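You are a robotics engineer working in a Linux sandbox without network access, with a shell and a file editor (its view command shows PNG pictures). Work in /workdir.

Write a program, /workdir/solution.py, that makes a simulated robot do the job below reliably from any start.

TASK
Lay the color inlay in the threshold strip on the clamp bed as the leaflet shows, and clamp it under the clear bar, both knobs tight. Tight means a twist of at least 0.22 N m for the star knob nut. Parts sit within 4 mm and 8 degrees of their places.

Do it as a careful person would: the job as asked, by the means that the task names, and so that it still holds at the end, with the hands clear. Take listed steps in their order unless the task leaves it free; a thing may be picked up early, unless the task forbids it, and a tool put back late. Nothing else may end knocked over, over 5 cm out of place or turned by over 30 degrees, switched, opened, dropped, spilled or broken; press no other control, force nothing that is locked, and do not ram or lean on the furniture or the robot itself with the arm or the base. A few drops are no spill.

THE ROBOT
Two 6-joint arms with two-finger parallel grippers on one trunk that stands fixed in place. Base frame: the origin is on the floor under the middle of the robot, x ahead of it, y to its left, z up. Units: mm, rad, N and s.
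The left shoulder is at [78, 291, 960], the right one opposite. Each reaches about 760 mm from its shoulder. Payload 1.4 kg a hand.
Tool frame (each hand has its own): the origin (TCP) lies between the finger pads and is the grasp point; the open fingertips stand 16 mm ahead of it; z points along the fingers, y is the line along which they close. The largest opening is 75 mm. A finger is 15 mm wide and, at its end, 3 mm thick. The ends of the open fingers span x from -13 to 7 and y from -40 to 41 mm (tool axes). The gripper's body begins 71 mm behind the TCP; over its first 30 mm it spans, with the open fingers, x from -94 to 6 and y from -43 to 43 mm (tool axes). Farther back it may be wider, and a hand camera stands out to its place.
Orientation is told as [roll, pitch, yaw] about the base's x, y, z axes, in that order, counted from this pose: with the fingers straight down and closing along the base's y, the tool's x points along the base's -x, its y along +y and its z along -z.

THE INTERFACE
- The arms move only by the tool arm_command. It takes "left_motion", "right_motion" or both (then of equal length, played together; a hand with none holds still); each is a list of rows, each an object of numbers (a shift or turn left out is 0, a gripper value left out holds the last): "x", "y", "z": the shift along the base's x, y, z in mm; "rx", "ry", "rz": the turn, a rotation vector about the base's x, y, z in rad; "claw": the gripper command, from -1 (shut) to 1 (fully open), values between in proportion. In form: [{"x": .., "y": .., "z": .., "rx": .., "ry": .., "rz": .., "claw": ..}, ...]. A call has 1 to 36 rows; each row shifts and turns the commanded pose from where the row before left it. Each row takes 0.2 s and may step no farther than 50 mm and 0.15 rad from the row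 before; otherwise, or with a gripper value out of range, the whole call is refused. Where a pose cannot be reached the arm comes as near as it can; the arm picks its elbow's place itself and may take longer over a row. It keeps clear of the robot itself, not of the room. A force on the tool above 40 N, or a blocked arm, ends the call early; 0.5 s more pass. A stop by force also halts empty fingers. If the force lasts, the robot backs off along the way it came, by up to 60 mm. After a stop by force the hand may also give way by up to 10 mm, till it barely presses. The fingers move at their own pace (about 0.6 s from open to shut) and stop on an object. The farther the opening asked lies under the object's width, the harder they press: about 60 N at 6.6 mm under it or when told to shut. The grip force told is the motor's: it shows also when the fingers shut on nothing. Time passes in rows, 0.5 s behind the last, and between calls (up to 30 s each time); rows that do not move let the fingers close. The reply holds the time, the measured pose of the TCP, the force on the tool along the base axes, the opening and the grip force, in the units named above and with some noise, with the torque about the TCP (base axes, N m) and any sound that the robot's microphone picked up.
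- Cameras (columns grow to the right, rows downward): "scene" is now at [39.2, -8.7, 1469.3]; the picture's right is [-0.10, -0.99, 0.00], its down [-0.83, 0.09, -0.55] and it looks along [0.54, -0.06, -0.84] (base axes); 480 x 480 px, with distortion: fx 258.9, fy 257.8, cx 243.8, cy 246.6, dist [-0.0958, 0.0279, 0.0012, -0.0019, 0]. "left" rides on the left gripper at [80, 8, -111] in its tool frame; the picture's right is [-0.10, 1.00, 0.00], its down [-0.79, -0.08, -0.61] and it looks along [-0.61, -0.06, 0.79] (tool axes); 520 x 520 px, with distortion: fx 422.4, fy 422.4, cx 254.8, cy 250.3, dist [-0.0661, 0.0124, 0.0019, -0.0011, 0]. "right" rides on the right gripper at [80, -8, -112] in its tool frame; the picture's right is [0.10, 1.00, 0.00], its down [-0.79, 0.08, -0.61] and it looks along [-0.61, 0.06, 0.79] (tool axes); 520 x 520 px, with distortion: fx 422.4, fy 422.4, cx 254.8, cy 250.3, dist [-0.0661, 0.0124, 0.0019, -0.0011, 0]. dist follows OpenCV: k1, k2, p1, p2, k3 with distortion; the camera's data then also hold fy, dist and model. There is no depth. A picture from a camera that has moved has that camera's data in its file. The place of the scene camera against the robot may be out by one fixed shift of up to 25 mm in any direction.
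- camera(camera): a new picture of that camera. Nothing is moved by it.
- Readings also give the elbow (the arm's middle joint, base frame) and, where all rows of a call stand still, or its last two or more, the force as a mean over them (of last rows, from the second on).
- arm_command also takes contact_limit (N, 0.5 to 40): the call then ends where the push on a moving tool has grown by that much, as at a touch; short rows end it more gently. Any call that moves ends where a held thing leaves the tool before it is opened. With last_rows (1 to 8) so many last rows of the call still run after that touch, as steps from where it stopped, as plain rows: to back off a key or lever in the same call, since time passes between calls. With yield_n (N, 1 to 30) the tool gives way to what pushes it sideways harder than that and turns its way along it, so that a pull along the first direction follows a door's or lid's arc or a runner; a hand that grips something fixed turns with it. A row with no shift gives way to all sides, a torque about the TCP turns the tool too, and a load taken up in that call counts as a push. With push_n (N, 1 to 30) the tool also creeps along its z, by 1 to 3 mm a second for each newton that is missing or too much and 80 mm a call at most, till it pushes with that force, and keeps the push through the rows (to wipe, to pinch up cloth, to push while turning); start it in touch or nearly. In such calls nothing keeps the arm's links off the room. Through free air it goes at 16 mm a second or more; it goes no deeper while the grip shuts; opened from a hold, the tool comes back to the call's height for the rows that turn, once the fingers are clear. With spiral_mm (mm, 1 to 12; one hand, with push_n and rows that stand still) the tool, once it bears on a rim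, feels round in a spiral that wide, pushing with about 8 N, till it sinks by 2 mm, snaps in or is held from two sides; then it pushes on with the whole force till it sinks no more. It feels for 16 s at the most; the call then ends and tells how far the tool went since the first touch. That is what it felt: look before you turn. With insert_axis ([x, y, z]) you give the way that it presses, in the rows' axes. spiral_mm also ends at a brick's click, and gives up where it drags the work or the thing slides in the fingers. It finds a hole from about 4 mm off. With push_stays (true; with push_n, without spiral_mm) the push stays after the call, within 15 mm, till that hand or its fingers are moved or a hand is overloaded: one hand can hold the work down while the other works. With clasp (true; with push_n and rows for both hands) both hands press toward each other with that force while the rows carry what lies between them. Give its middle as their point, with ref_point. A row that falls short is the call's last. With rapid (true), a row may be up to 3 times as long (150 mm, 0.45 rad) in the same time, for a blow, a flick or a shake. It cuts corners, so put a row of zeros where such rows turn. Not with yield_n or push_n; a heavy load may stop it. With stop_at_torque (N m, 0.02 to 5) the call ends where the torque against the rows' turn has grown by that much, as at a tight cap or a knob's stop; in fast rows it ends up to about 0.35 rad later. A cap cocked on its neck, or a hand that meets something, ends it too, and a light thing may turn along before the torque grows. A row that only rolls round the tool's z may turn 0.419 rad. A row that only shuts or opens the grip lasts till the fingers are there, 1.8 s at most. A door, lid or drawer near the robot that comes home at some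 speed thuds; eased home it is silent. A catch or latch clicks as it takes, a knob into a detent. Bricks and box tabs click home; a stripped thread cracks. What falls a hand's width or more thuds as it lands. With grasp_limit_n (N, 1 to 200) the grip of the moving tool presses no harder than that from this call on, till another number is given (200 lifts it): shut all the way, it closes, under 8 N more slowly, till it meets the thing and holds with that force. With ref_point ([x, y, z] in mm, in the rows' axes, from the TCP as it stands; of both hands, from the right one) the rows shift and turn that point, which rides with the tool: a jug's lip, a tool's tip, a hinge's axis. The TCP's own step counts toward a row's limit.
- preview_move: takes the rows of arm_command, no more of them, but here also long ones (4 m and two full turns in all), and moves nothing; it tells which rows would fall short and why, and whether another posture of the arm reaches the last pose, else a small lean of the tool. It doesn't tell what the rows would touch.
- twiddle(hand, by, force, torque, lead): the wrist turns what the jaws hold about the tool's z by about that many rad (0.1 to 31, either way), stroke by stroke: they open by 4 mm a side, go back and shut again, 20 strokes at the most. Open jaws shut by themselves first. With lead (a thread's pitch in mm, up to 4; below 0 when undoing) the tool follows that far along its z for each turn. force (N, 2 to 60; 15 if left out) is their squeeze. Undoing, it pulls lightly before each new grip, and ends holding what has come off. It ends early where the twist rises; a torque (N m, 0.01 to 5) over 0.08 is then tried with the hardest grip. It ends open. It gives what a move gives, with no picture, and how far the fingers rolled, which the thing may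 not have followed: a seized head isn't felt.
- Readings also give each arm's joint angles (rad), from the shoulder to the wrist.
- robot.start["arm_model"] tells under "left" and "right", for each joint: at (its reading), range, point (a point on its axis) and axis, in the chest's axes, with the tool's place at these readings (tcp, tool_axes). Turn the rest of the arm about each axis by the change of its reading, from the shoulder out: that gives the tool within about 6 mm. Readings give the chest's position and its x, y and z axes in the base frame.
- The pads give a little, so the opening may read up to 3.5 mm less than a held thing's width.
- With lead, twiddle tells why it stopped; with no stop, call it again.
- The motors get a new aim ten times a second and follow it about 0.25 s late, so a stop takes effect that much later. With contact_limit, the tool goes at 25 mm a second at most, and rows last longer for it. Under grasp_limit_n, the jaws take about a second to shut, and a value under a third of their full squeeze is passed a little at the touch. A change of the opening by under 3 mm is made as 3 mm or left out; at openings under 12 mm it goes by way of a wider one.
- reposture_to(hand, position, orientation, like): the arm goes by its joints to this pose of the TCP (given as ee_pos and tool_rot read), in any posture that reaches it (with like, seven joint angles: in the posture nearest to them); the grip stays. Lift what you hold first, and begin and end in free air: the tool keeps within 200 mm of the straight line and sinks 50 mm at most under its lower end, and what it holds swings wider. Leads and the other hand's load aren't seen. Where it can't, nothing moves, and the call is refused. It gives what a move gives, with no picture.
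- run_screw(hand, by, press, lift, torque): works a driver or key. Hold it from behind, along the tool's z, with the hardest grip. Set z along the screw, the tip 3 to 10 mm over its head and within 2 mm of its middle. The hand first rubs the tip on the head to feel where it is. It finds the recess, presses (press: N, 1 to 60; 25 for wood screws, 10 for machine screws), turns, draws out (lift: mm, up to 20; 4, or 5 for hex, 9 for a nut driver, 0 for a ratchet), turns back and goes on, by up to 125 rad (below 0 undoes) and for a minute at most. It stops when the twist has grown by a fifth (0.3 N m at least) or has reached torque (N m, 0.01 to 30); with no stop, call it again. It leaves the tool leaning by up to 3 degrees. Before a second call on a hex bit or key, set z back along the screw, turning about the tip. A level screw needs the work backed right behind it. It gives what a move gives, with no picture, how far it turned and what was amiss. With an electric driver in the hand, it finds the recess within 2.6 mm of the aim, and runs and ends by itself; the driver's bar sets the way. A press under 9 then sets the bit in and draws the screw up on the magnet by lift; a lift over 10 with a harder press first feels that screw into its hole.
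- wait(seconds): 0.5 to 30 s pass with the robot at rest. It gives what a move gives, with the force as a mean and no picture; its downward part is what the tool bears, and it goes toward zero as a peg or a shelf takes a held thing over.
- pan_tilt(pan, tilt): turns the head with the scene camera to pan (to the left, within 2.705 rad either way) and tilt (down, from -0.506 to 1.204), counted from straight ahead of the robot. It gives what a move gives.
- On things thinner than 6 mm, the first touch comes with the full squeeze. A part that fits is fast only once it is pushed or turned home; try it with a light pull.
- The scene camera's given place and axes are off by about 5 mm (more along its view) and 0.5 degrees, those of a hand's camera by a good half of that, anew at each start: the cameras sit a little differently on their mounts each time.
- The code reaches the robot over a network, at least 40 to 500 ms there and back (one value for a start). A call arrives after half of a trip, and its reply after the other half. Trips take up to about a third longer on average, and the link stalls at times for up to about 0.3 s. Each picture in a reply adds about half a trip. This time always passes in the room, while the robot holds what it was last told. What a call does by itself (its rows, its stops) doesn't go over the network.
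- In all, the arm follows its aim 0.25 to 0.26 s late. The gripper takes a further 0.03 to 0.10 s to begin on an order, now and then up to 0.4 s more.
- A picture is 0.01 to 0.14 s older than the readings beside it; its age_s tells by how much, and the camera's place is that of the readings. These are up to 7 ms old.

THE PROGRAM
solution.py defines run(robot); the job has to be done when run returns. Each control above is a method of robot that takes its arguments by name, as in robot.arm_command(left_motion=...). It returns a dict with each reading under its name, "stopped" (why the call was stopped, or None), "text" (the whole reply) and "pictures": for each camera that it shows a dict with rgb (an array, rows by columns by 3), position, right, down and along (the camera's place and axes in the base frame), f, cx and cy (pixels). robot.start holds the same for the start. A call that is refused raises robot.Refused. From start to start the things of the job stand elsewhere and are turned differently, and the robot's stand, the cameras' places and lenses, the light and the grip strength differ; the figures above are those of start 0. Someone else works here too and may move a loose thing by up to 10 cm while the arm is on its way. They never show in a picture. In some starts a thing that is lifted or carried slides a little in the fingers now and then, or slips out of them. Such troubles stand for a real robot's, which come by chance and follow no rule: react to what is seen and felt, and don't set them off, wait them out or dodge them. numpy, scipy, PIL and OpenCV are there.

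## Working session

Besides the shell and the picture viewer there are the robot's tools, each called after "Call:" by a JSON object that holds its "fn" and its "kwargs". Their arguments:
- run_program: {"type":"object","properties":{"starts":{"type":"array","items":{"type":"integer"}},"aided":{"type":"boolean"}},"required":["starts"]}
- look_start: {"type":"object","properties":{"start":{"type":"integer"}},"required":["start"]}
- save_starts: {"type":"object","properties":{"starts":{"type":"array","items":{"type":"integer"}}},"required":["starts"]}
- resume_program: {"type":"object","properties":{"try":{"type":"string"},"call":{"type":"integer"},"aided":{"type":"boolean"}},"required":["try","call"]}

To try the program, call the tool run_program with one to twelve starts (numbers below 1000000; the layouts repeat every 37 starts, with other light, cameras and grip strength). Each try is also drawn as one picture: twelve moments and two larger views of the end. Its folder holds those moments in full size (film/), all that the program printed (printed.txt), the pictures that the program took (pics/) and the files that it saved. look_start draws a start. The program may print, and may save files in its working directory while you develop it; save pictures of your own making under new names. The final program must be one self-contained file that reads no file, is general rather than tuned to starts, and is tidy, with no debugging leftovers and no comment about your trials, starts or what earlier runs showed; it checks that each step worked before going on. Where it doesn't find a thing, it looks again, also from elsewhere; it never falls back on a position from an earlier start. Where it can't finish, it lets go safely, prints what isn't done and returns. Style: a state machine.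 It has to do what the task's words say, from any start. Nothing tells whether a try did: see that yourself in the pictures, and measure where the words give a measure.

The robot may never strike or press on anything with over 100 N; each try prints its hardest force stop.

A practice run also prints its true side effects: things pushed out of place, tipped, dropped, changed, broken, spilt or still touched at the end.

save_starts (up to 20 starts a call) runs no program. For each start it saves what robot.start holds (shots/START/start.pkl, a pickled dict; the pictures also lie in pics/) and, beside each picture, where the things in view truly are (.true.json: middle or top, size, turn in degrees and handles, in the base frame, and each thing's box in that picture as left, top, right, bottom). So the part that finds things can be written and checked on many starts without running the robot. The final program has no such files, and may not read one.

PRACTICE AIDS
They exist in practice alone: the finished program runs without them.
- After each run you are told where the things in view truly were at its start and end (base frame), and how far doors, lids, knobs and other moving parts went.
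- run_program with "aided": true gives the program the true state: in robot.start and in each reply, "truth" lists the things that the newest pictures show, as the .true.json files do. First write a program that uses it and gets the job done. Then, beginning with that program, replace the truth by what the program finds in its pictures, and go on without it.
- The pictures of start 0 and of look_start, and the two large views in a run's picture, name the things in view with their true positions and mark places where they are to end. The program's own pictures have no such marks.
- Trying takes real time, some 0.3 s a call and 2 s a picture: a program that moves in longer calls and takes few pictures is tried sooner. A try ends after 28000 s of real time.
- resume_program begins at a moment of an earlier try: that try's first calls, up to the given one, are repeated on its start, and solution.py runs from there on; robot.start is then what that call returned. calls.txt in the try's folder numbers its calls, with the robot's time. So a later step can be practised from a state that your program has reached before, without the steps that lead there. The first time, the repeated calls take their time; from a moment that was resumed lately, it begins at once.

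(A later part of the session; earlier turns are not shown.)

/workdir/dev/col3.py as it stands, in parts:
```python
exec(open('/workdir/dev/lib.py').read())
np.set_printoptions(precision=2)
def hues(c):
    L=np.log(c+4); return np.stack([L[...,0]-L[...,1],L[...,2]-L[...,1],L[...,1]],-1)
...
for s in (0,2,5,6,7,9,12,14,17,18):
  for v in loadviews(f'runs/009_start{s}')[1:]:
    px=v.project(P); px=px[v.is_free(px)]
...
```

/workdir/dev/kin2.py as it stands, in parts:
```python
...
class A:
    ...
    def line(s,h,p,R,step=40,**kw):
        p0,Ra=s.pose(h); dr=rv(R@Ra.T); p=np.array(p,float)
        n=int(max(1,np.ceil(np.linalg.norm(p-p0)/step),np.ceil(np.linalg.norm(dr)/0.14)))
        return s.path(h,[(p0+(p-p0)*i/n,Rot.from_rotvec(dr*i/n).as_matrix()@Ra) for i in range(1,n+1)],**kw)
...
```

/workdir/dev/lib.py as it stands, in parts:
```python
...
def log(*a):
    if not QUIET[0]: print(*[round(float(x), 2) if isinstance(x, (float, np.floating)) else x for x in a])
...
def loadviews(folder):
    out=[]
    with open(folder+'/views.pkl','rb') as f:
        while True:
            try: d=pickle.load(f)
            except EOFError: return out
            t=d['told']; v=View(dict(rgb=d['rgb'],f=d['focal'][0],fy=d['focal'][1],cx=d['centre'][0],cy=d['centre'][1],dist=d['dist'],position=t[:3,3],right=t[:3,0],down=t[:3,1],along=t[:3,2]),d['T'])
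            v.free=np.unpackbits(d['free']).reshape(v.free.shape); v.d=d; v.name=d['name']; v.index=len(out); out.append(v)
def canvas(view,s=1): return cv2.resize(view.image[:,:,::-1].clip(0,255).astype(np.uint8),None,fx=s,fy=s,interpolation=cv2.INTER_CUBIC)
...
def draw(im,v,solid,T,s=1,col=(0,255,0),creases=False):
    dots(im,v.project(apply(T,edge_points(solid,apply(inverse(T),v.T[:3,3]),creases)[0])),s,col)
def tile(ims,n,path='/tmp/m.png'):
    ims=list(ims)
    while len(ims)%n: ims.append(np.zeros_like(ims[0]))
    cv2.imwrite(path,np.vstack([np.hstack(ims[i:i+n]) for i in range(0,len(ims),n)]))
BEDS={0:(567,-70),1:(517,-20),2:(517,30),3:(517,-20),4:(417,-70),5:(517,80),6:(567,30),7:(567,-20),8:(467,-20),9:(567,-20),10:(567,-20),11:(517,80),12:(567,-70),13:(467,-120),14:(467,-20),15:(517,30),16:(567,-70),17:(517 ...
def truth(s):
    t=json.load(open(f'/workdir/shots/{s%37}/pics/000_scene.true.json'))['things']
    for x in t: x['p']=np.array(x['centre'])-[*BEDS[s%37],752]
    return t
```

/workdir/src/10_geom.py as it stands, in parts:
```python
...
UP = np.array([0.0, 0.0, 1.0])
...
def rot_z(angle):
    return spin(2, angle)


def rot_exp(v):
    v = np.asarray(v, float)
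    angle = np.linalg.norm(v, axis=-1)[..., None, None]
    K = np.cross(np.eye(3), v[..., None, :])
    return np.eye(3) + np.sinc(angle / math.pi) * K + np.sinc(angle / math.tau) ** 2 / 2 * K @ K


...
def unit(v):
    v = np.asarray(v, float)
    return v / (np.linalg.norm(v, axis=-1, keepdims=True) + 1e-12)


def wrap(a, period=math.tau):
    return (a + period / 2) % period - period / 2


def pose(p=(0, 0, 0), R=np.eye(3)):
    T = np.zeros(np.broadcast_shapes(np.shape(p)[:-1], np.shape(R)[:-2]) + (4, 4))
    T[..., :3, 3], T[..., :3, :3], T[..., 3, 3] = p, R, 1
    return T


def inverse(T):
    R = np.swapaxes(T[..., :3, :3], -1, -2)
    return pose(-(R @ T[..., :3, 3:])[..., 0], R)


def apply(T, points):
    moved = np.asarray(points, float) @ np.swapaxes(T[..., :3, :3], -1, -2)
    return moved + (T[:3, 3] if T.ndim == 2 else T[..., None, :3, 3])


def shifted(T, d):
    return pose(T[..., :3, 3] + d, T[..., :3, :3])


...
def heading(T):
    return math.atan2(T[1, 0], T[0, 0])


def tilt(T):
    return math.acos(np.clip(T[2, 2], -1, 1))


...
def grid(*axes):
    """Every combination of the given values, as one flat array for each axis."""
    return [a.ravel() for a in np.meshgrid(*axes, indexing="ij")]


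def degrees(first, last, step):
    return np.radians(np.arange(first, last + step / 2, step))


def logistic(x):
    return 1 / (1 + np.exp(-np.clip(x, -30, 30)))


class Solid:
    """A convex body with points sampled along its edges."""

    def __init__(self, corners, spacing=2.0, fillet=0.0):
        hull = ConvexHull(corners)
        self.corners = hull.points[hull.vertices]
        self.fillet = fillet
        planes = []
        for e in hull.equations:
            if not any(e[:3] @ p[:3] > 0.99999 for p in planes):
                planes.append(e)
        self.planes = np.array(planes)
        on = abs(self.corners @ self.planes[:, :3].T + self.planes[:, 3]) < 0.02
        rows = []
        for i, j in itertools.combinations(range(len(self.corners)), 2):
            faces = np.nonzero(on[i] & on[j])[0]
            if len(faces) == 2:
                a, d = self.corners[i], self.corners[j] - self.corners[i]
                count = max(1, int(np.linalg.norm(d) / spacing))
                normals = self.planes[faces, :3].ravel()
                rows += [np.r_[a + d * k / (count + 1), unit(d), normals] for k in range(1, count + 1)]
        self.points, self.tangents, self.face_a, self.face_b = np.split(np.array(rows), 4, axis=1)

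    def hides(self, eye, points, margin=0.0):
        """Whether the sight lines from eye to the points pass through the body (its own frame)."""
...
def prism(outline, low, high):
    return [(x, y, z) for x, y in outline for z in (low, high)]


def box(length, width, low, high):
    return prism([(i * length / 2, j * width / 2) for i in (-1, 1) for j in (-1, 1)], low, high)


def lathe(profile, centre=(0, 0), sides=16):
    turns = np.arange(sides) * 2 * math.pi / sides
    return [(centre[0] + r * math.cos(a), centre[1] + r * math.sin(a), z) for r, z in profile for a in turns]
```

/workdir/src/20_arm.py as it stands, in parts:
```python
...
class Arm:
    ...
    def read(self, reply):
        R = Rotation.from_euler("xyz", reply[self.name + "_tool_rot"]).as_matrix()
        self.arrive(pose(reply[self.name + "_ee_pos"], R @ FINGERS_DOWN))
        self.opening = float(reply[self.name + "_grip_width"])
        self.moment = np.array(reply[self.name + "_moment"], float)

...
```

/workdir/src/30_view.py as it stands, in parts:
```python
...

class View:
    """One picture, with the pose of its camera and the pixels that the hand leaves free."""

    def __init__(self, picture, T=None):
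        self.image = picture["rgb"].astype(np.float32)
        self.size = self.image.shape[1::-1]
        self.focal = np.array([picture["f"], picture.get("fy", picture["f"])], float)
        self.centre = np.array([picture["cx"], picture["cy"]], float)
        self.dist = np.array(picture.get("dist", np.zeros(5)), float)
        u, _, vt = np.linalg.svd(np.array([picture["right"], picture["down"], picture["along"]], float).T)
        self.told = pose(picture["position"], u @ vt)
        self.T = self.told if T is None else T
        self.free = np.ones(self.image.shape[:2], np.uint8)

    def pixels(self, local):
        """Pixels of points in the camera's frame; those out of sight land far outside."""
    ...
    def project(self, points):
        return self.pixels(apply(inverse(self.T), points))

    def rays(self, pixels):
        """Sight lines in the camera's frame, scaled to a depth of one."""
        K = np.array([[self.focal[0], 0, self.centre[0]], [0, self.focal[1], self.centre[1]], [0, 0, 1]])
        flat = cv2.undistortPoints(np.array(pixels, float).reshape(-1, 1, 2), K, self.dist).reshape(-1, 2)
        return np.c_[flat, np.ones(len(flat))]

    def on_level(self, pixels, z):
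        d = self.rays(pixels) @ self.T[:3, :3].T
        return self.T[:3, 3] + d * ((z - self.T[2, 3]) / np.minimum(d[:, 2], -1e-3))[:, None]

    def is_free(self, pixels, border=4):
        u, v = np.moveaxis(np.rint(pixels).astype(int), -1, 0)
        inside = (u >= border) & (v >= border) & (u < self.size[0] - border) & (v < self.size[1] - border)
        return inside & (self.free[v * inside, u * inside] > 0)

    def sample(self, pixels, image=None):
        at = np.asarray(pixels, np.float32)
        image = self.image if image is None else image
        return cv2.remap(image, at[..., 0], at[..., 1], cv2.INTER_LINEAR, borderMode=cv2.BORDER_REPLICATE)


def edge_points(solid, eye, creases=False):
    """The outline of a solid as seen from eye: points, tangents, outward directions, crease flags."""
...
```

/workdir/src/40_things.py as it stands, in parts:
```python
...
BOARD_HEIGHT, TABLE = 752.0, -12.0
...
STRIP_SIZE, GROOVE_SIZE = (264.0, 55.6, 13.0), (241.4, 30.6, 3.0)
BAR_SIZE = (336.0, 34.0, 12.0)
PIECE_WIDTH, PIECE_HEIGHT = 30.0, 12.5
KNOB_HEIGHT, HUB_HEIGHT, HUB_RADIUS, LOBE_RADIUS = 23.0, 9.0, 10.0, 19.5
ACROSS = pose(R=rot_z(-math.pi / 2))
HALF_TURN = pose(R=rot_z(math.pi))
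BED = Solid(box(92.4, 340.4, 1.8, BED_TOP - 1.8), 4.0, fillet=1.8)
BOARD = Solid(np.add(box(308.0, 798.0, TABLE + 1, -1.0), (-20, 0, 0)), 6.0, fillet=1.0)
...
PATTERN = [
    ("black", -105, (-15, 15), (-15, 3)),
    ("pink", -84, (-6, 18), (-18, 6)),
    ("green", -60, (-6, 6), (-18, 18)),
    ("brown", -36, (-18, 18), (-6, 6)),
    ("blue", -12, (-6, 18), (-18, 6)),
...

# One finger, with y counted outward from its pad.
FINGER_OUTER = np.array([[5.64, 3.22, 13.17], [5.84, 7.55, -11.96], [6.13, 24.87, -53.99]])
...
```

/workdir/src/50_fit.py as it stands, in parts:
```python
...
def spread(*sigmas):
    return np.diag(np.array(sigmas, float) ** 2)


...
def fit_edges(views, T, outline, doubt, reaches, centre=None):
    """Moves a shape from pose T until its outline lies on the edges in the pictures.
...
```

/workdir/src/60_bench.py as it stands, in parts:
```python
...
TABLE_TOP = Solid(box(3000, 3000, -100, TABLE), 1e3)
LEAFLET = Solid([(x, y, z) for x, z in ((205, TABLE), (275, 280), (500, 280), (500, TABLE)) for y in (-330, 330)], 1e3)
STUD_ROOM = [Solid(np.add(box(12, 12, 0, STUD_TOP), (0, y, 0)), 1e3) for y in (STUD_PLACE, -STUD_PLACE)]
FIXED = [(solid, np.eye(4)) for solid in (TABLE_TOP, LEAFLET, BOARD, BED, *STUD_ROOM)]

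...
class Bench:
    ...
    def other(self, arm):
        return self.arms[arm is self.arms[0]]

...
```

```bash
cd /workdir && python3 - <<'E'
exec(open('dev/lib.py').read())
# top-down mosaics to see the surroundings in the bench frame
ims=[]
xs,ys=np.meshgrid(np.arange(330,-330,-2.),np.arange(720,-720,-2.),indexing='ij')
for s in (0,2,5,7,14,18,9,12):
    V=loadviews(f'runs/009_start{s}')
    G=np.stack([xs,ys,0*xs-12],-1); acc=np.zeros(xs.shape+(3,)); W=np.zeros(xs.shape)+1e-9
    for v in V:
        if v.name=='scene': 
            continue
        px=v.project(G.reshape(-1,3)).reshape(*xs.shape,2); w=v.is_free(px)*(300/np.linalg.norm(G-v.T[:3,3],axis=-1))**12
        acc+=v.sample(px)*w[...,None]; W+=w
    im=(acc/W[...,None])[:,:,::-1].astype(np.uint8).copy()
    for y in range(-700,701,100): cv2.line(im,((720-y)//2,0),((720-y)//2,8),(0,0,255))
    for x in range(-300,301,100): cv2.line(im,(0,(330-x)//2),(8,(330-x)//2),(0,0,255))
    cv2.putText(im,f'{s} {BEDS[s]}',(300,320),0,.6,(0,255,255),2); ims.append(im)
tile(ims,2)
E
```

```text
(no output)
```

View /tmp/m.png

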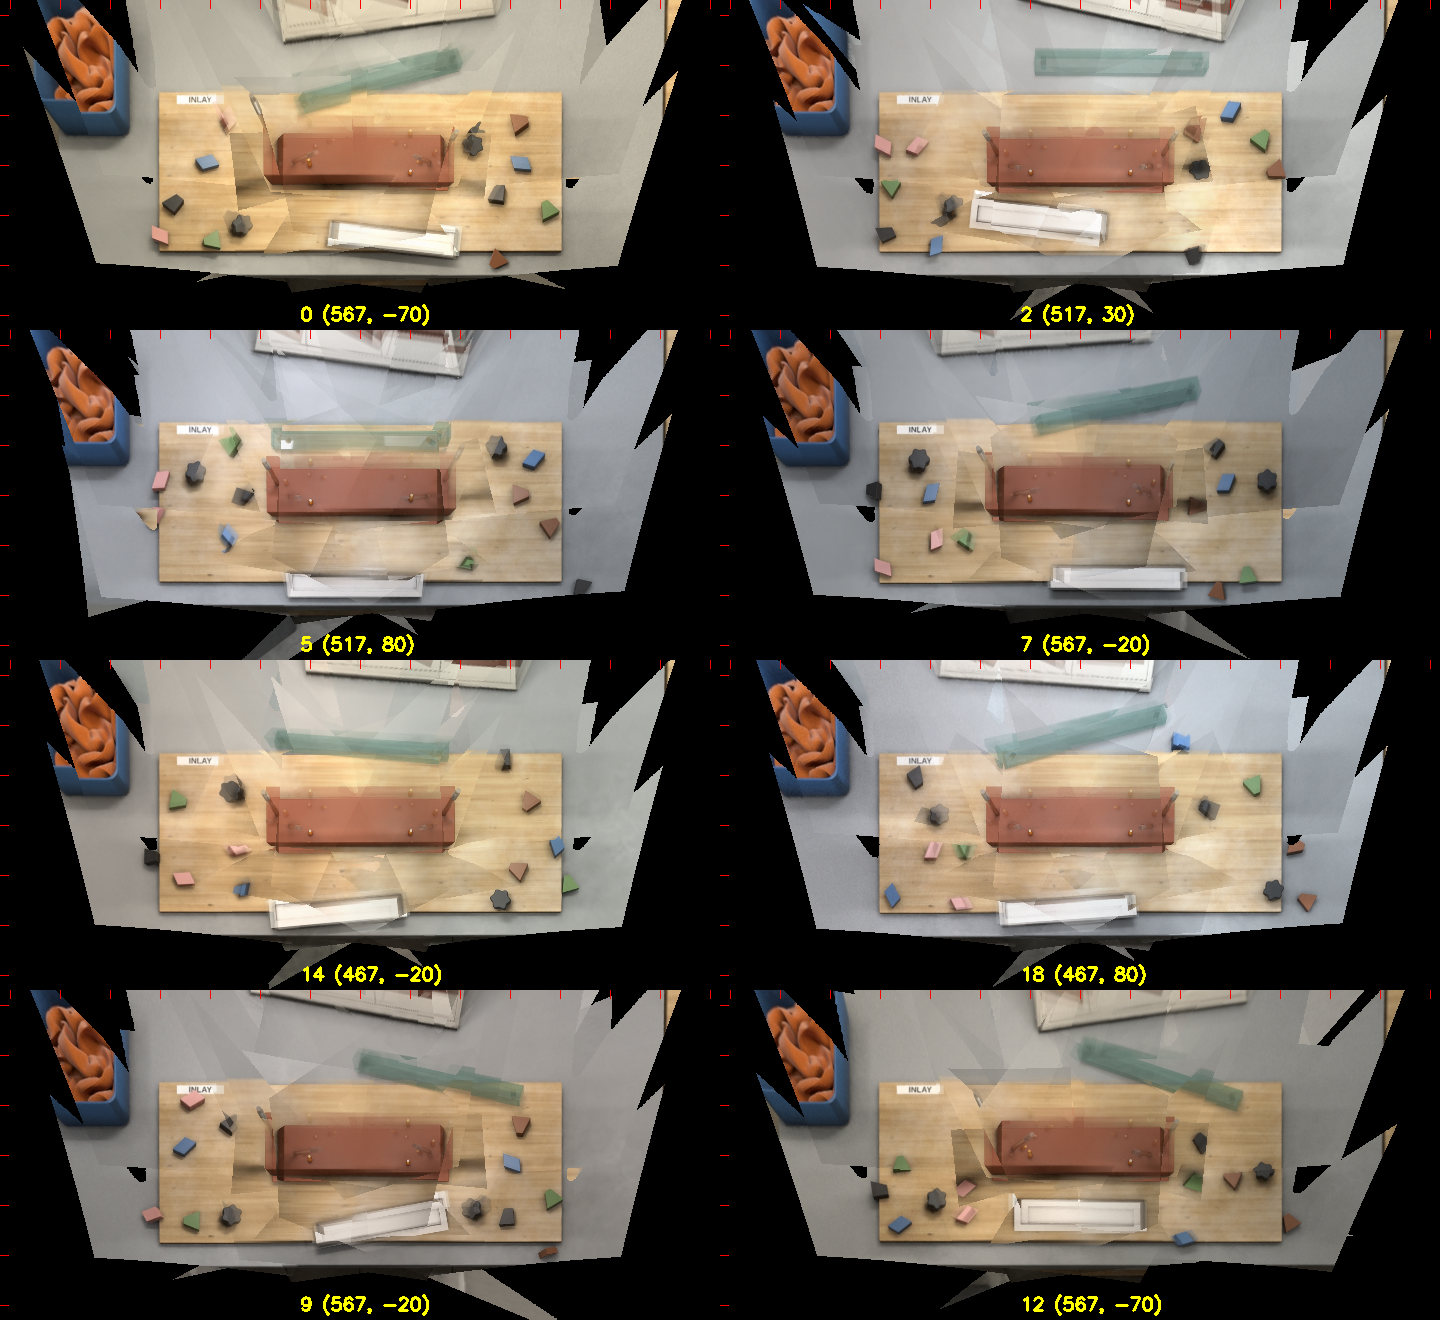

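```bash
cd /workdir && python3 - <<'E'
import re
p='src/10_geom.py'; s=open(p).read()
s=s.replace('''    """A convex body with points sampled along its edges."""

    def __init__(self, corners, spacing=2.0, fillet=0.0):''','''    """A convex body with points sampled along its edges, from a least radius outward."""

    def __init__(self, corners, spacing=2.0, fillet=0.0, beyond=0.0):''')
s=s.replace('''        self.points, self.tangents, self.face_a, self.face_b = np.split(np.array(rows), 4, axis=1)
''','''        rows = np.array([row for row in rows if math.hypot(*row[:2]) >= beyond])
        self.points, self.tangents, self.face_a, self.face_b = np.split(rows, 4, axis=1)
''')
open(p,'w').write(s.rstrip('\n')+'\n\n\n')

p='src/30_view.py'; s=open(p).read()
s=s.replace('''class View:''','''def hues(colour):
    """Red and blue against green, and the brightness of green, all as logarithms."""
    logs = np.log(colour + 4)
    return np.stack([logs[..., 0] - logs[..., 1], logs[..., 2] - logs[..., 1], logs[..., 1]], axis=-1)


class View:''',1)
s=s.replace('''        self.free = np.ones(self.image.shape[:2], np.uint8)
''','''        self.free = np.ones(self.image.shape[:2], np.uint8)
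        self.wood = None
''')
open(p,'w').write(s)

p='src/40_things.py'; s=open(p).read()
s=s.replace('''# One finger,''','''# Hues of level faces against the board's wood, and what is added on a face that is turned away.
HUES = {
    "wood": (0, 0, -0.1), "shaded wood": (0.04, -0.12, -0.9), "table": (-0.15, 0.23, -0.15),
    "orange": (0.55, -0.4, -0.5), "white": (-0.13, 0.22, 0.3), "black": (-0.11, 0.21, -0.8),
    "pink": (0.1, 0.19, 0.0), "green": (-0.27, -0.12, -0.12), "brown": (0.2, -0.02, -0.45),
    "blue": (-0.36, 0.46, -0.26),
}
SHADE = np.array([0.14, -0.18, -0.85])
HUE_WEIGHTS = np.array([1.0, 1.0, 0.3])


class Kind:
    """The shape and colour of a loose part, and the ways in which it can lie."""

    def __init__(self, name, colour, solids, downs, period=math.tau):
        self.name, self.colour, self.solids, self.period = name, colour, solids, period
        self.corners = np.vstack([solid.corners for solid in solids])
        self.height = self.corners[:, 2].max()
        self.radius = np.linalg.norm(self.corners[:, :2], axis=1).max()
        self.middle = self.height / 2 * UP
        self.surface = np.vstack([self.corners[::1 + len(self.corners) // 20], *(s.points[::3] for s in solids)])
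        self.edged = solids
        turns = np.cross(downs, -UP) + (1e-9, 0, 0)
        self.rests = rot_exp(unit(turns) * np.arccos(unit(downs) @ -UP)[:, None])

    def likeness(self, colours, wood):
        """From 0 to 1, how well the colours suit some face of this kind."""
        off, shade = (hues(colours) - wood - HUES[self.colour]) * HUE_WEIGHTS, SHADE * HUE_WEIGHTS
        off = off - np.clip(off @ shade / (shade @ shade), -0.1, 1.2)[..., None] * shade
        return np.exp(-((off ** 2).sum(-1) / 0.17 ** 2) ** 2)


class Piece(Kind):
    def __init__(self, colour, middle, far, near):
        half = PIECE_WIDTH / 2
        outline = np.array([(far[0], half), (far[1], half), (near[1], -half), (near[0], -half)], float)
        sides = (np.roll(outline, -1, axis=0) - outline) @ [(0, 1, 0), (-1, 0, 0)]
        period = math.pi if far[0] == -near[1] and far[1] == -near[0] else math.tau
        super().__init__(colour + " piece", colour, [Solid(prism(outline, 0, PIECE_HEIGHT))], [-UP, UP, *sides], period)
        self.outline = outline
        seat = pose((middle, 0, STRIP_SIZE[2] - GROOVE_SIZE[2]))
        self.seats = [seat, HALF_TURN @ seat]


class Knob(Kind):
    def __init__(self):
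        turns = degrees(-20, 20, 8)
        lobe = (LOBE_RADIUS - 2.2 + 2.2 * np.cos(6 * turns))[:, None] * np.stack([np.cos(turns), np.sin(turns)], axis=1)
        pair = np.array(prism([*lobe, *-lobe], HUB_HEIGHT, KNOB_HEIGHT))
        star = [Solid(pair @ rot_z(turn), 4.0, beyond=16.3) for turn in degrees(0, 120, 60)]
        hub = Solid(lathe([(HUB_RADIUS, 0), (HUB_RADIUS, HUB_HEIGHT)], sides=12), 20.0)
        super().__init__("knob", "black", [*star, hub], [-UP, UP, (0, 1, 0), (0, 0.79, -0.61)], math.pi / 3)
        self.edged = star


class Slab(Kind):
    def __init__(self, name, colour, size):
        super().__init__(name, colour, [Solid(box(*size[:2], 0, size[2]), 3.0)], [-UP], math.pi)
        self.size = size


def tint(hue):
    """The green that the clear bar adds to both the wood and the table."""
    return hue @ (-0.837, -0.546, 0.0)


class Thing:
    """A loose part, with its pose on the bench where that is known."""

    def __init__(self, kind):
        self.kind, self.T, self.last_place = kind, None, None

    @property
    def middle(self):
        return apply(self.T, self.kind.middle)


PIECES = [Piece(*row) for row in PATTERN]
KNOB, STRIP, BAR = Knob(), Slab("strip", "white", STRIP_SIZE), Slab("bar", None, BAR_SIZE)

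# One finger,''')
open(p,'w').write(s)

p='src/60_bench.py'; s=open(p).read()
s=s.replace('''((205, TABLE), (275, 280), (500, 280), (500, TABLE)) for y in (-330, 330)], 1e3)''','''((238, TABLE), (290, 280), (500, 280), (500, TABLE)) for y in (-330, 330)], 1e3)
TUB = Solid(np.add(box(240, 200, TABLE, 70), (175, 558, 0)), 1e3)''')
s=s.replace("(TABLE_TOP, LEAFLET, BOARD","(TABLE_TOP, LEAFLET, TUB, BOARD")
open(p,'w').write(s)
E
cat > src/55_find.py <<'E'


# ----------------------------------------------------------------- finding loose parts

BOARD_LOW, BOARD_HIGH = np.array([-175.0, -400.0]), np.array([135.0, 400.0])
ROOM_LOW, ROOM_HIGH = np.array([-225.0, -540.0]), np.array([245.0, 540.0])
BARE_WOOD = np.array([(x, y, 0) for x in range(-170, 131, 10) for y in range(-395, 396, 10) if abs(x) > 65 or abs(y) > 190])
TURNS = degrees(0, 337.5, 22.5)


def off_board(points):
    """How far points lie outside the board's outline, below zero inside."""
    return np.maximum(BOARD_LOW - points[..., :2], points[..., :2] - BOARD_HIGH).max(axis=-1)


def nearest_edge(point):
    """The way out over the edge of the board that is nearest to the point."""
    k = np.argmax(np.r_[BOARD_LOW - point[:2], point[:2] - BOARD_HIGH])
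    return np.eye(3)[k % 2] * (1 if k > 1 else -1)


def unrest(kind, T):
    """By how many mm a pose fails to be one of rest on the board, on the table or leaning from one to the other."""
    cloud = apply(T, kind.surface)
    outside, z = off_board(cloud), cloud[..., 2]
    to_board = np.where(z < 0, np.maximum(outside, z), np.hypot(np.maximum(outside, 0), z)).min(axis=-1)
    to_table = z.min(axis=-1) - TABLE
    level = (T[..., None, 2, :3] * kind.rests[:, 2]).sum(-1).max(axis=-1) > 0.9995
    overhang = np.maximum(off_board(T[..., :3, 3] + T[..., :3, :3] @ kind.middle), 0)
    lying = np.minimum(np.hypot(to_board, overhang), np.hypot(to_table, np.minimum(to_board, 0)))
    return np.where(level, lying, np.hypot(to_board, to_table))


def lyings(kind, point, rests, yaws, tips):
    """Poses in which the kind might rest with its middle over the point."""
    outside = off_board(point)
    near = kind.radius + 12
    ways = [(0, 0.0)] * int(outside < near) + [(0, TABLE)] * int(outside > -near)
    ways += [(tip, TABLE) for tip in tips if abs(outside) < near]
    rest, yaw, way = grid(rests, yaws, range(len(ways)))
    tip, level = np.array(ways)[way].T
    R = rot_exp(np.outer(tip, np.cross(UP, nearest_edge(point)))) @ rot_z(yaw) @ kind.rests[rest]
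    p = point - R @ kind.middle
    p[:, 2] = level - (R[:, 2] @ kind.corners.T).min(axis=1)
    return pose(p, R), rest


class Patch:
    """Part of a picture at about a pixel a mm, with a map of the edges that face each way."""

    HALF = 44

    def __init__(self, view, kind, pixel):
        self.view, self.kind, self.pixel = view, kind, pixel
        self.ray = unit(view.T[:3, :3] @ view.rays([pixel])[0])
        self.scale = view.focal[0] / np.linalg.norm(view.on_level([pixel], 6)[0] - view.T[:3, 3])
        steps = np.arange(-self.HALF, self.HALF + 1.0)
        at = pixel + self.scale * np.stack(np.meshgrid(steps, steps), axis=-1)
        colours = view.sample(at, cv2.GaussianBlur(view.image, (0, 0), 0.6 * self.scale))
        self.free = view.is_free(at)
        self.like = kind.likeness(colours, view.wood).astype(np.float32)
        down, right = np.gradient(hues(colours) * (2, 2, 1), axis=(0, 1))
        self.maps = []
        for c, s in zip(np.cos(TURNS), np.sin(TURNS)):
            across, along = (np.linalg.norm(a * right + b * down, axis=-1) for a, b in ((c, s), (-s, c)))
            inside = np.roll(self.like, (round(2.6 * s), round(2.6 * c)), axis=(0, 1))
            edge = across - 0.7 * along
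            edge = edge / np.maximum(cv2.dilate(edge, np.ones((3, 3))), 0.06)
            self.maps.append(np.where(self.free, np.clip(edge, 0, 1) * inside, 0.45))
        self.maps = np.array(self.maps, np.float32)

    def aimed(self, T, shifts):
        """The poses slid level so that their middles show at the shifts from the patch's centre."""
        middle = T[:, :3, 3] + T[:, :3, :3] @ self.kind.middle
        return shifted(T, self.view.on_level(self.pixel + self.scale * shifts, middle[:, 2]) - middle)

    def scores(self, T, shifts):
        """For each pose and shift: the worth of the outline that is found, and its share of the whole."""
        points, tangents, a, b = (np.vstack([getattr(solid, name)[::2] for solid in self.kind.edged])
                                  for name in ("points", "tangents", "face_a", "face_b"))
        sight, up = (-self.ray @ T[:, :3, :3]), T[:, 2, :3]
        seen_a, seen_b = sight @ a.T > 0.1, sight @ b.T > 0.1
        top = np.maximum(seen_a * (up @ a.T), seen_b * (up @ b.T)) > 0.6
        at, ahead, out = ((self.view.project(apply(T, p)) - self.pixel) / self.scale
                          for p in (points, points + tangents, points + a + b))
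        along = ahead - at
        weight = np.where(top, 1, 0.3) * (seen_a | seen_b) * np.linalg.norm(along, axis=-1)
        across = along[..., ::-1] * (1, -1)
        across *= np.sign((across * (out - at)).sum(-1, keepdims=True))
        turn = np.rint(np.arctan2(across[..., 1], across[..., 0]) / TURNS[1]).astype(int) % len(TURNS)
        size, room = 2 * self.HALF + 1, self.HALF - abs(shifts).max()
        u, v = np.moveaxis(np.clip(np.rint(at), -room, room).astype(int) + self.HALF, -1, 0)
        cells = ((turn * size + v) * size + u)[..., None] + shifts @ (1, size)
        found = (weight[:, None].astype(np.float32) @ self.maps.ravel()[cells])[:, 0]
        whole = weight.sum(axis=1, keepdims=True)
        return found - 0.45 * whole, found / whole


def thing_outline(kind, T=None, covers=()):
    """The outline for fit_edges of a loose part, less what the covers hide of it near pose T."""

    def outline(view, eye, reach):
        def alike(inside, outside):
            return kind.likeness(inside, view.wood)

        def tinted(inside, outside):
            return logistic(60 * (tint(hues(inside) - hues(outside)) - 0.03))

        for solid in kind.edged:
            points, tangents, out, _ = edge_points(solid, eye, creases=kind.colour is not None)
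            keep = unhidden(points, eye, [(s, np.eye(4)) for s in kind.solids if s is not solid], 0.0, 1.0)
            keep &= unhidden(points, eye, [(s, inverse(T) @ place) for s, place in covers], 1.5, 3.5)
            yield points[keep], tangents[keep], out[keep], alike if kind.colour else tinted

    return outline


def unhidden(points, eye, covers, margin, lift):
    """Which points eye can see past the covers, once they are lifted a little toward it."""
    keep = np.ones(len(points), bool)
    lifted = points + lift * unit(eye - points)
    for solid, T in covers:
        back = inverse(T)
        keep &= ~solid.hides(apply(back, eye), apply(back, lifted), margin)
    return keep


def resting_doubt(kind, T, reach=3.0):
    """How far off a resting pose may be: little in height and tilt unless it leans."""
    leans = (kind.rests[:, 2] @ T[2, :3]).max() < 0.9995
    turn = reach / kind.radius
    return spread(reach, reach, 1.0, 0.06, 0.06, turn) if leans else spread(reach, reach, 0.3, 0.003, 0.003, turn)


def match(view, kind, pixel):
    """The best resting pose of a small part near a pixel: its worth, the share of its outline found, the pose."""
    patch, point = Patch(view, kind, pixel), view.on_level([pixel], 6)[0]
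    shifts = np.stack(grid(*[np.arange(-11, 12)] * 2), axis=1)
    shifts = shifts[(shifts.sum(axis=1) % 2 == 0) & (np.linalg.norm(shifts, axis=1) < 11.5)]
    best = (-math.inf, 0.0, None)
    for rests, yaws in (([0], np.arange(0, kind.period, 0.1)), (range(1, len(kind.rests)), degrees(0, 352.5, 7.5))):
        T, rest = lyings(kind, point, rests, yaws, degrees(14, 42, 7))
        T = patch.aimed(T, np.zeros((len(T), 2)))
        worth = patch.scores(T, shifts)[0]
        T = patch.aimed(T, shifts[worth.argmax(axis=1)])
        worth = worth.max(axis=1) - 0.4 * np.maximum(unrest(kind, T) - 2, 0)
        for _ in range(4):
            k = worth.argmax()
            worth[(T[:, :3, :3] * T[k, :3, :3]).sum(axis=(1, 2)) > 2.9] -= 1.0
            worth[k] = -math.inf
            fitted = fit_edges([view], T[k], thing_outline(kind), resting_doubt(kind, T[k]), (3, 2, 2)).T
            value, share = (float(a[0, 0]) for a in patch.scores(fitted[None], np.zeros((1, 2), int)))
            value -= 0.4 * max(unrest(kind, fitted) - 1.5, 0) + (rest[k] > 0) + (0.5 if tilt(fitted) > 0.05 else 0)
            if kind is KNOB and abs(fitted[2, 2]) > 0.7:
                end = view.project(apply(fitted, lathe([(6, KNOB_HEIGHT * (fitted[2, 2] > 0))])))
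                value -= 6 * abs(kind.likeness(view.sample(end[None]), view.wood).mean() - (fitted[2, 2] > 0))
            best = max(best, (value, share, fitted), key=lambda found: found[0])
        if best[1] > 0.8 and off_board(point) < -10:
            break
    return best


def seeds(view):
    """Even patches of the parts' colours, of about a part's size: pairs of colour and middle pixel."""
    smooth = hues(cv2.GaussianBlur(view.image, (0, 0), 1.0)) - view.wood
    names = list(HUES)
    label = np.argmin([(((smooth - HUES[name]) * HUE_WEIGHTS) ** 2).sum(-1) for name in names], axis=0)
    even = np.linalg.norm(np.gradient(smooth[..., 2]), axis=0) < 0.06
    found = []
    for colour in (piece.colour for piece in PIECES):
        mask = ((label == names.index(colour)) & even).astype(np.uint8) & view.free
        mask = cv2.morphologyEx(mask, cv2.MORPH_OPEN, np.ones((4, 4), np.uint8))
        _, _, stats, middles = cv2.connectedComponentsWithStats(mask, connectivity=4)
        for (_, _, width, height, area), pixel in zip(stats[1:], middles[1:]):
            point = view.on_level([pixel], 6)[0]
            size = np.linalg.norm(point - view.T[:3, 3]) / view.focal[0]
            inside = np.all(point[:2] > ROOM_LOW) and np.all(point[:2] < ROOM_HIGH)
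            if inside and size < 1.25 and area * size ** 2 > 70 and max(width, height) * size < 70:
                found.append((-area, colour, pixel))
    return [(colour, pixel) for _, colour, pixel in sorted(found, key=lambda seed: seed[0])]
E
cat > dev/det1.py <<'E'
exec(open('/workdir/dev/lib.py').read())
KN={'star':KNOB,**{p.colour:p for p in PIECES}}
def wood(v):
    px=v.project(BARE_WOOD); px=px[v.is_free(px)]
    return np.median(hues(v.sample(px[None])[0]),0) if len(px)>30 else None
def tpose(t):
    n=t['name'].split()[0]; return t['yaw']+(180 if n in('brown','green','black') else 0)
rows=[]; ims=[]
for s in eval(sys.argv[1]):
  for v in loadviews(f'runs/009_start{s}')[1:]:
    v.wood=wood(v)
    if v.wood is None: continue
    for col,px in seeds(v):
        pt=v.on_level([px],6)[0]
        if BED.hides(v.T[:3,3],pt[None],4)[0]: continue
        t0=time.time()
        res=[(match(v,k,px),k) for k in [KNOB,*PIECES] if k.colour==col]
        (val,sh,T),k=max(res,key=lambda r:r[0][0])
        mid=apply(T,k.middle)
        c=[t for t in truth(s) if KN.get(t['name'].split()[0]) is k]; t=min(c,key=lambda t:np.linalg.norm(t['p']-mid))
        d=mid-t['p']; free=v.is_free(v.project(apply(T,k.corners))).mean()
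        dy=np.degrees(wrap(heading(T)-np.radians(tpose(t)),k.period)); dt=np.degrees(tilt(T))-t['tilt']
        ok=np.linalg.norm(d)<4 and (abs(dy)<6 or t['tilt']>60) and abs(dt)<6
        rows.append((s,v.index,k.name,val,sh,free,ok,d,dy,dt,t['tilt'],time.time()-t0))
        if (not ok and sh>0.6) or (ok and sh<0.7 and free==1):
            print(s,v.index,k.name,f'val {val:.1f} sh {sh:.2f} free {free:.1f}',d,round(dy),round(dt),t['tilt'])
            im=canvas(v,4)
            for so in k.edged: draw(im,v,so,T,4,creases=True)
            c=cv2.getRectSubPix(im,(300,300),tuple(map(float,px*4)))[::-1,::-1].copy(); cv2.putText(c,f'{s} {v.index} {k.name} {sh:.2f}',(3,15),0,.5,(255,0,0),1); ims.append(c)
ok=[r for r in rows if r[6] and r[5]==1]
print(len(rows),len(ok),'share',np.percentile([r[4]*100 for r in ok],[2,10,50]),'val',np.percentile([r[3] for r in ok],[2,10,50]),'time',np.mean([r[-1] for r in rows]))
print('err',np.std([np.r_[r[7],r[8],r[9]] for r in ok],0),np.mean([np.r_[r[7],r[8],r[9]] for r in ok],0))
if ims: tile(ims[:24],6)
E
time python3 dev/det1.py "(0,7,9,14)"
```

```text
0 4 black piece val 3.4 sh 0.60 free 1.0 [-118.   190.7   -3. ] 97 90 0
0 7 black piece val 7.7 sh 0.83 free 1.0 [  6.4   1.9 -11.8] 0 0 0
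0 9 knob val 0.6 sh 0.48 free 1.0 [-2.2  1.2  0.5] -1 0 0
0 10 knob val 2.4 sh 0.59 free 1.0 [-0.1 -0.3  0.5] 1 0 0
0 15 brown piece val 8.6 sh 0.73 free 1.0 [-1.8 -3.9  0.9] 0 -10 28
0 15 black piece val 7.6 sh 0.69 free 1.0 [-1.7 -1.6  0.2] 1 0 0
0 15 knob val 1.5 sh 0.54 free 1.0 [-2.1 -2.   0.5] -1 0 0
0 15 brown piece val 6.8 sh 0.68 free 1.0 [-0.1 -1.2  0.3] 0 0 0
0 16 knob val 2.5 sh 0.58 free 1.0 [-1.5 -1.1  0.5] 3 0 0
7 7 knob val 3.3 sh 0.65 free 1.0 [-2.5  1.   0.5] 2 0 0
7 7 black piece val 4.1 sh 0.60 free 0.5 [-3.8 -0.3  1.8] 1 7 33
7 8 black piece val 5.8 sh 0.67 free 1.0 [-1.1  0.1  0.6] 0 3 33
7 8 knob val 3.9 sh 0.67 free 1.0 [-1.7  1.1  0.5] -3 0 0
7 12 brown piece val 9.1 sh 0.76 free 1.0 [-1.5  2.2  0.3] -178 180 0
7 15 brown piece val 10.9 sh 0.77 free 1.0 [ 0.4 -2.1 -1.3] 1 -9 24
7 15 black piece val 3.3 sh 0.62 free 1.0 [-268.8  -67.3   -1.7] 44 71 0
7 15 knob val 3.0 sh 0.62 free 1.0 [-2.3 -1.   0.5] 3 0 0
7 15 black piece val 4.8 sh 0.61 free 1.0 [-0.3 -0.5  0.2] 1 0 0
7 16 knob val 3.8 sh 0.65 free 1.0 [-0.8 -0.3  0.5] -1 0 0
9 1 black piece val 7.1 sh 0.65 free 1.0 [-1.3 -0.8  0.2] -2 0 0
9 7 knob val 3.8 sh 0.67 free 1.0 [-3.9  1.6  0.5] -4 0 0
9 15 knob val 3.0 sh 0.63 free 1.0 [-2.2 -2.9  0.5] -1 0 0
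14 1 knob val 2.2 sh 0.56 free 1.0 [-2.1 -1.4  0.5] 1 0 0
14 2 knob val 2.8 sh 0.62 free 1.0 [-0.4 -1.9  0.5] 3 0 0
14 7 black piece val 3.1 sh 0.59 free 1.0 [-1.2  1.   0.2] -1 3 28
14 7 green piece val 11.6 sh 0.83 free 1.0 [157.5 776.1  12.3] -117 0 0
14 7 knob val 3.6 sh 0.65 free 1.0 [-1.9  1.7  0.5] 0 0 0
14 7 black piece val 3.5 sh 0.61 free 0.8 [-150.5 -260.8    3. ] -164 62 28
14 8 green piece val 15.1 sh 0.89 free 1.0 [157.9 775.6  12.2] -117 0 0
14 8 knob val 3.2 sh 0.63 free 1.0 [-1.6  1.1  0.5] 0 0 0
14 15 knob val 3.5 sh 0.64 free 1.0 [-2.1 -1.9  0.5] -1 0 0
196 70 share [54.5 61.5 76.3] val [ 1.8  3.  10. ] time 0.14495082655731512
err [ 0.9  1.3  0.2 21.2  0.5] [-1.1 -0.2  0.3 -2.4  0.1]
real	0m33.968s
user	0m30.107s
sys	0m4.241s
```

View /tmp/m.png

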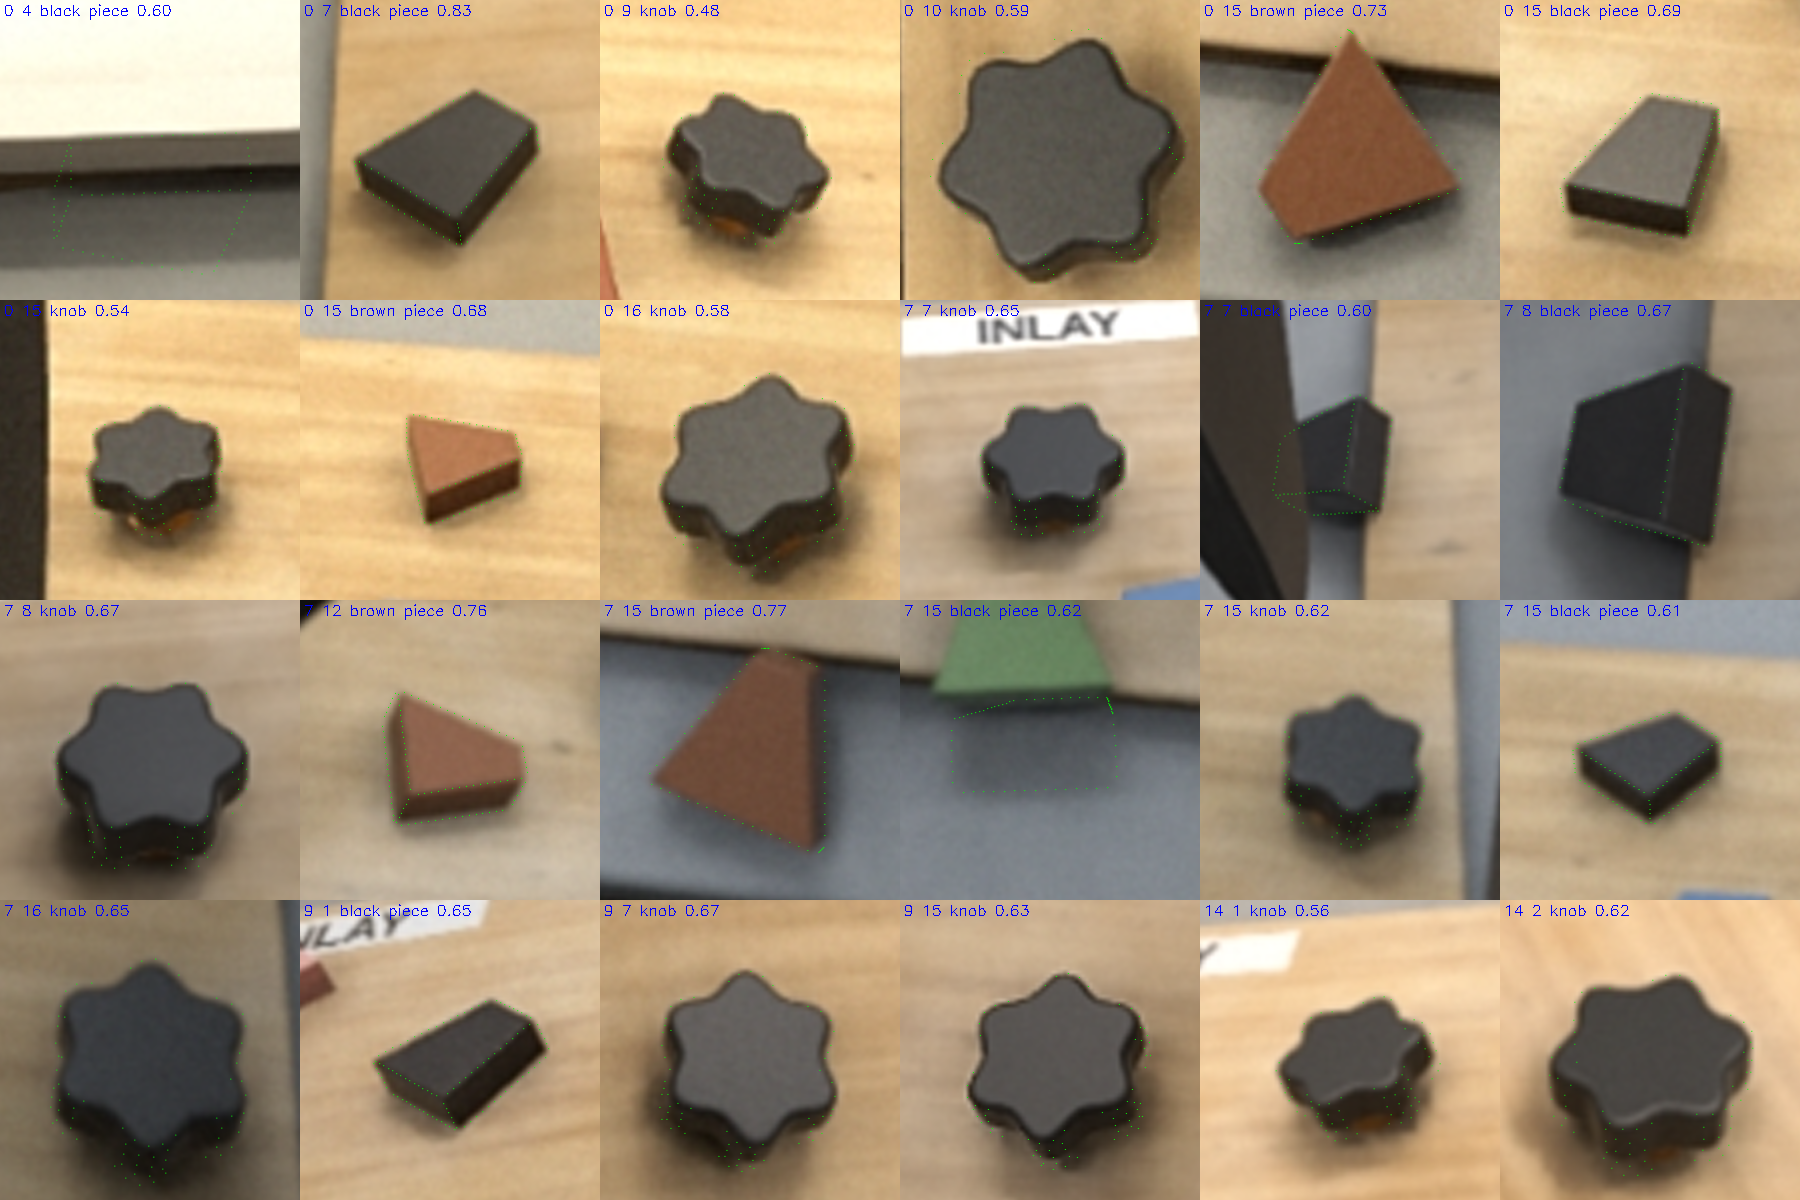

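```bash
cd /workdir && python3 - <<'E'
p='src/55_find.py'; s=open(p).read()
s=s.replace('''            edge = edge / np.maximum(cv2.dilate(edge, np.ones((3, 3))), 0.06)
            self.maps.append(np.where(self.free, np.clip(edge, 0, 1) * inside, 0.45))''','''            edge = np.clip(1.35 * edge / np.maximum(cv2.dilate(edge, np.ones((3, 3))), 0.13), 0, 1)
            self.maps.append(np.where(self.free, edge * inside, 0.45))''')
s=s.replace('''        T, rest = lyings(kind, point, rests, yaws, degrees(14, 42, 7))
        T = patch.aimed(T, np.zeros((len(T), 2)))
''','''        T, rest = lyings(kind, point, rests, yaws, degrees(14, 46, 4))
        T = patch.aimed(T, np.zeros((len(T), 2)))
        likely = unrest(kind, T) < max(4.5, unrest(kind, T).min() + 1)
        T, rest = T[likely], rest[likely]
''')
s=s.replace("worth = worth.max(axis=1) - 0.4 * np.maximum(unrest(kind, T) - 2, 0)","worth = worth.max(axis=1) - np.maximum(unrest(kind, T) - 0.5, 0)")
s=s.replace("value -= 0.4 * max(unrest(kind, fitted) - 1.5, 0) + (rest[k] > 0) + (0.5 if tilt(fitted) > 0.05 else 0)","value -= max(unrest(kind, fitted) - 0.5, 0) + 1.5 * (rest[k] > 0)")
s=s.replace("spread(reach, reach, 1.0, 0.06, 0.06, turn)","spread(reach, reach, 0.6, 0.035, 0.035, turn)")
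open(p,'w').write(s)
p='src/40_things.py'; s=open(p).read()
s=s.replace("23.0, 9.0, 10.0, 19.5","23.0, 13.0, 10.0, 19.5")
open(p,'w').write(s)
p='dev/det1.py'; s=open(p).read()
s=s.replace("ok=np.linalg.norm(d)<4 and (abs(dy)<6 or t['tilt']>60) and abs(dt)<6","ok=np.linalg.norm(d)<5 and (abs(dy)<6 or t['tilt']>60) and abs(dt)<6\n        if np.linalg.norm(d)>60 and k.colour!='black' and sh>.8: continue")
s=s.replace("(ok and sh<0.7 and free==1)","(ok and sh<0.72 and free==1)")
open(p,'w').write(s)
E
time python3 dev/det1.py "(0,7,9,14)"
```

```text
0 4 knob val 8.6 sh 0.83 free 0.8 [7.5 1.5 0.6] 0 180 0
0 4 blue piece val 6.5 sh 0.65 free 0.5 [-2.1 -6.2  0.2] -1 0 0
0 7 knob val 7.5 sh 0.91 free 1.0 [ 5.  -0.2  0.6] 0 180 0
0 9 knob val 10.9 sh 0.93 free 1.0 [ 8.8 -5.6  0.6] 0 180 0
0 13 knob val 10.3 sh 0.87 free 0.9 [ 7.2 -4.9  0.6] 1 180 0
0 15 brown piece val 13.8 sh 0.84 free 1.0 [-1.3 -3.6  1.3] -3 -7 28
0 15 knob val 8.7 sh 0.89 free 1.0 [11.8  2.6  0.6] -1 180 0
0 16 knob val 2.3 sh 0.81 free 1.0 [5.  3.6 0.5] 1 0 0
7 8 black piece val 6.3 sh 0.69 free 1.0 [-1.4 -0.1  1.3] 0 4 33
7 8 knob val 7.5 sh 0.91 free 1.0 [7.8 0.4 0.6] 1 180 0
7 15 knob val 7.4 sh 0.91 free 1.0 [ 8.7 -2.3  0.6] 1 180 0
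9 12 knob val 11.7 sh 0.95 free 1.0 [ 6.  -2.2  0.6] 0 180 0
9 15 brown piece val 5.3 sh 0.67 free 1.0 [-3.3  4.5  4. ] 176 0 90
14 1 knob val 10.0 sh 0.91 free 1.0 [10.   5.3  0.6] 1 180 0
14 2 knob val 7.9 sh 0.93 free 1.0 [3.8 7.7 0.6] -1 180 0
14 5 knob val 9.4 sh 0.85 free 1.0 [8.2 5.5 0.6] -1 180 0
14 7 black piece val 5.1 sh 0.63 free 1.0 [-1.   0.7  0.1] 0 -1 28
14 7 knob val 7.6 sh 0.89 free 1.0 [10.2 -2.   0.6] 0 180 0
14 7 black piece val 5.8 sh 0.68 free 0.9 [-151.  -255.8    3. ] -147 62 28
14 8 knob val 7.5 sh 0.91 free 1.0 [ 6.5 -3.3  0.6] -1 180 0
194 61 share [69.8 79.2 88.1] val [ 2.9  9.8 14.3] time 0.1687530205421841
err [ 1.   1.2  0.2 22.7  0.9] [-0.9 -0.1  0.2 -2.8 -0.1]/workdir/src/55_find.py:96: RuntimeWarning: invalid value encountered in divide
  return found - 0.45 * whole, found / whole

real	0m39.612s
user	0m35.705s
sys	0m4.314s
```

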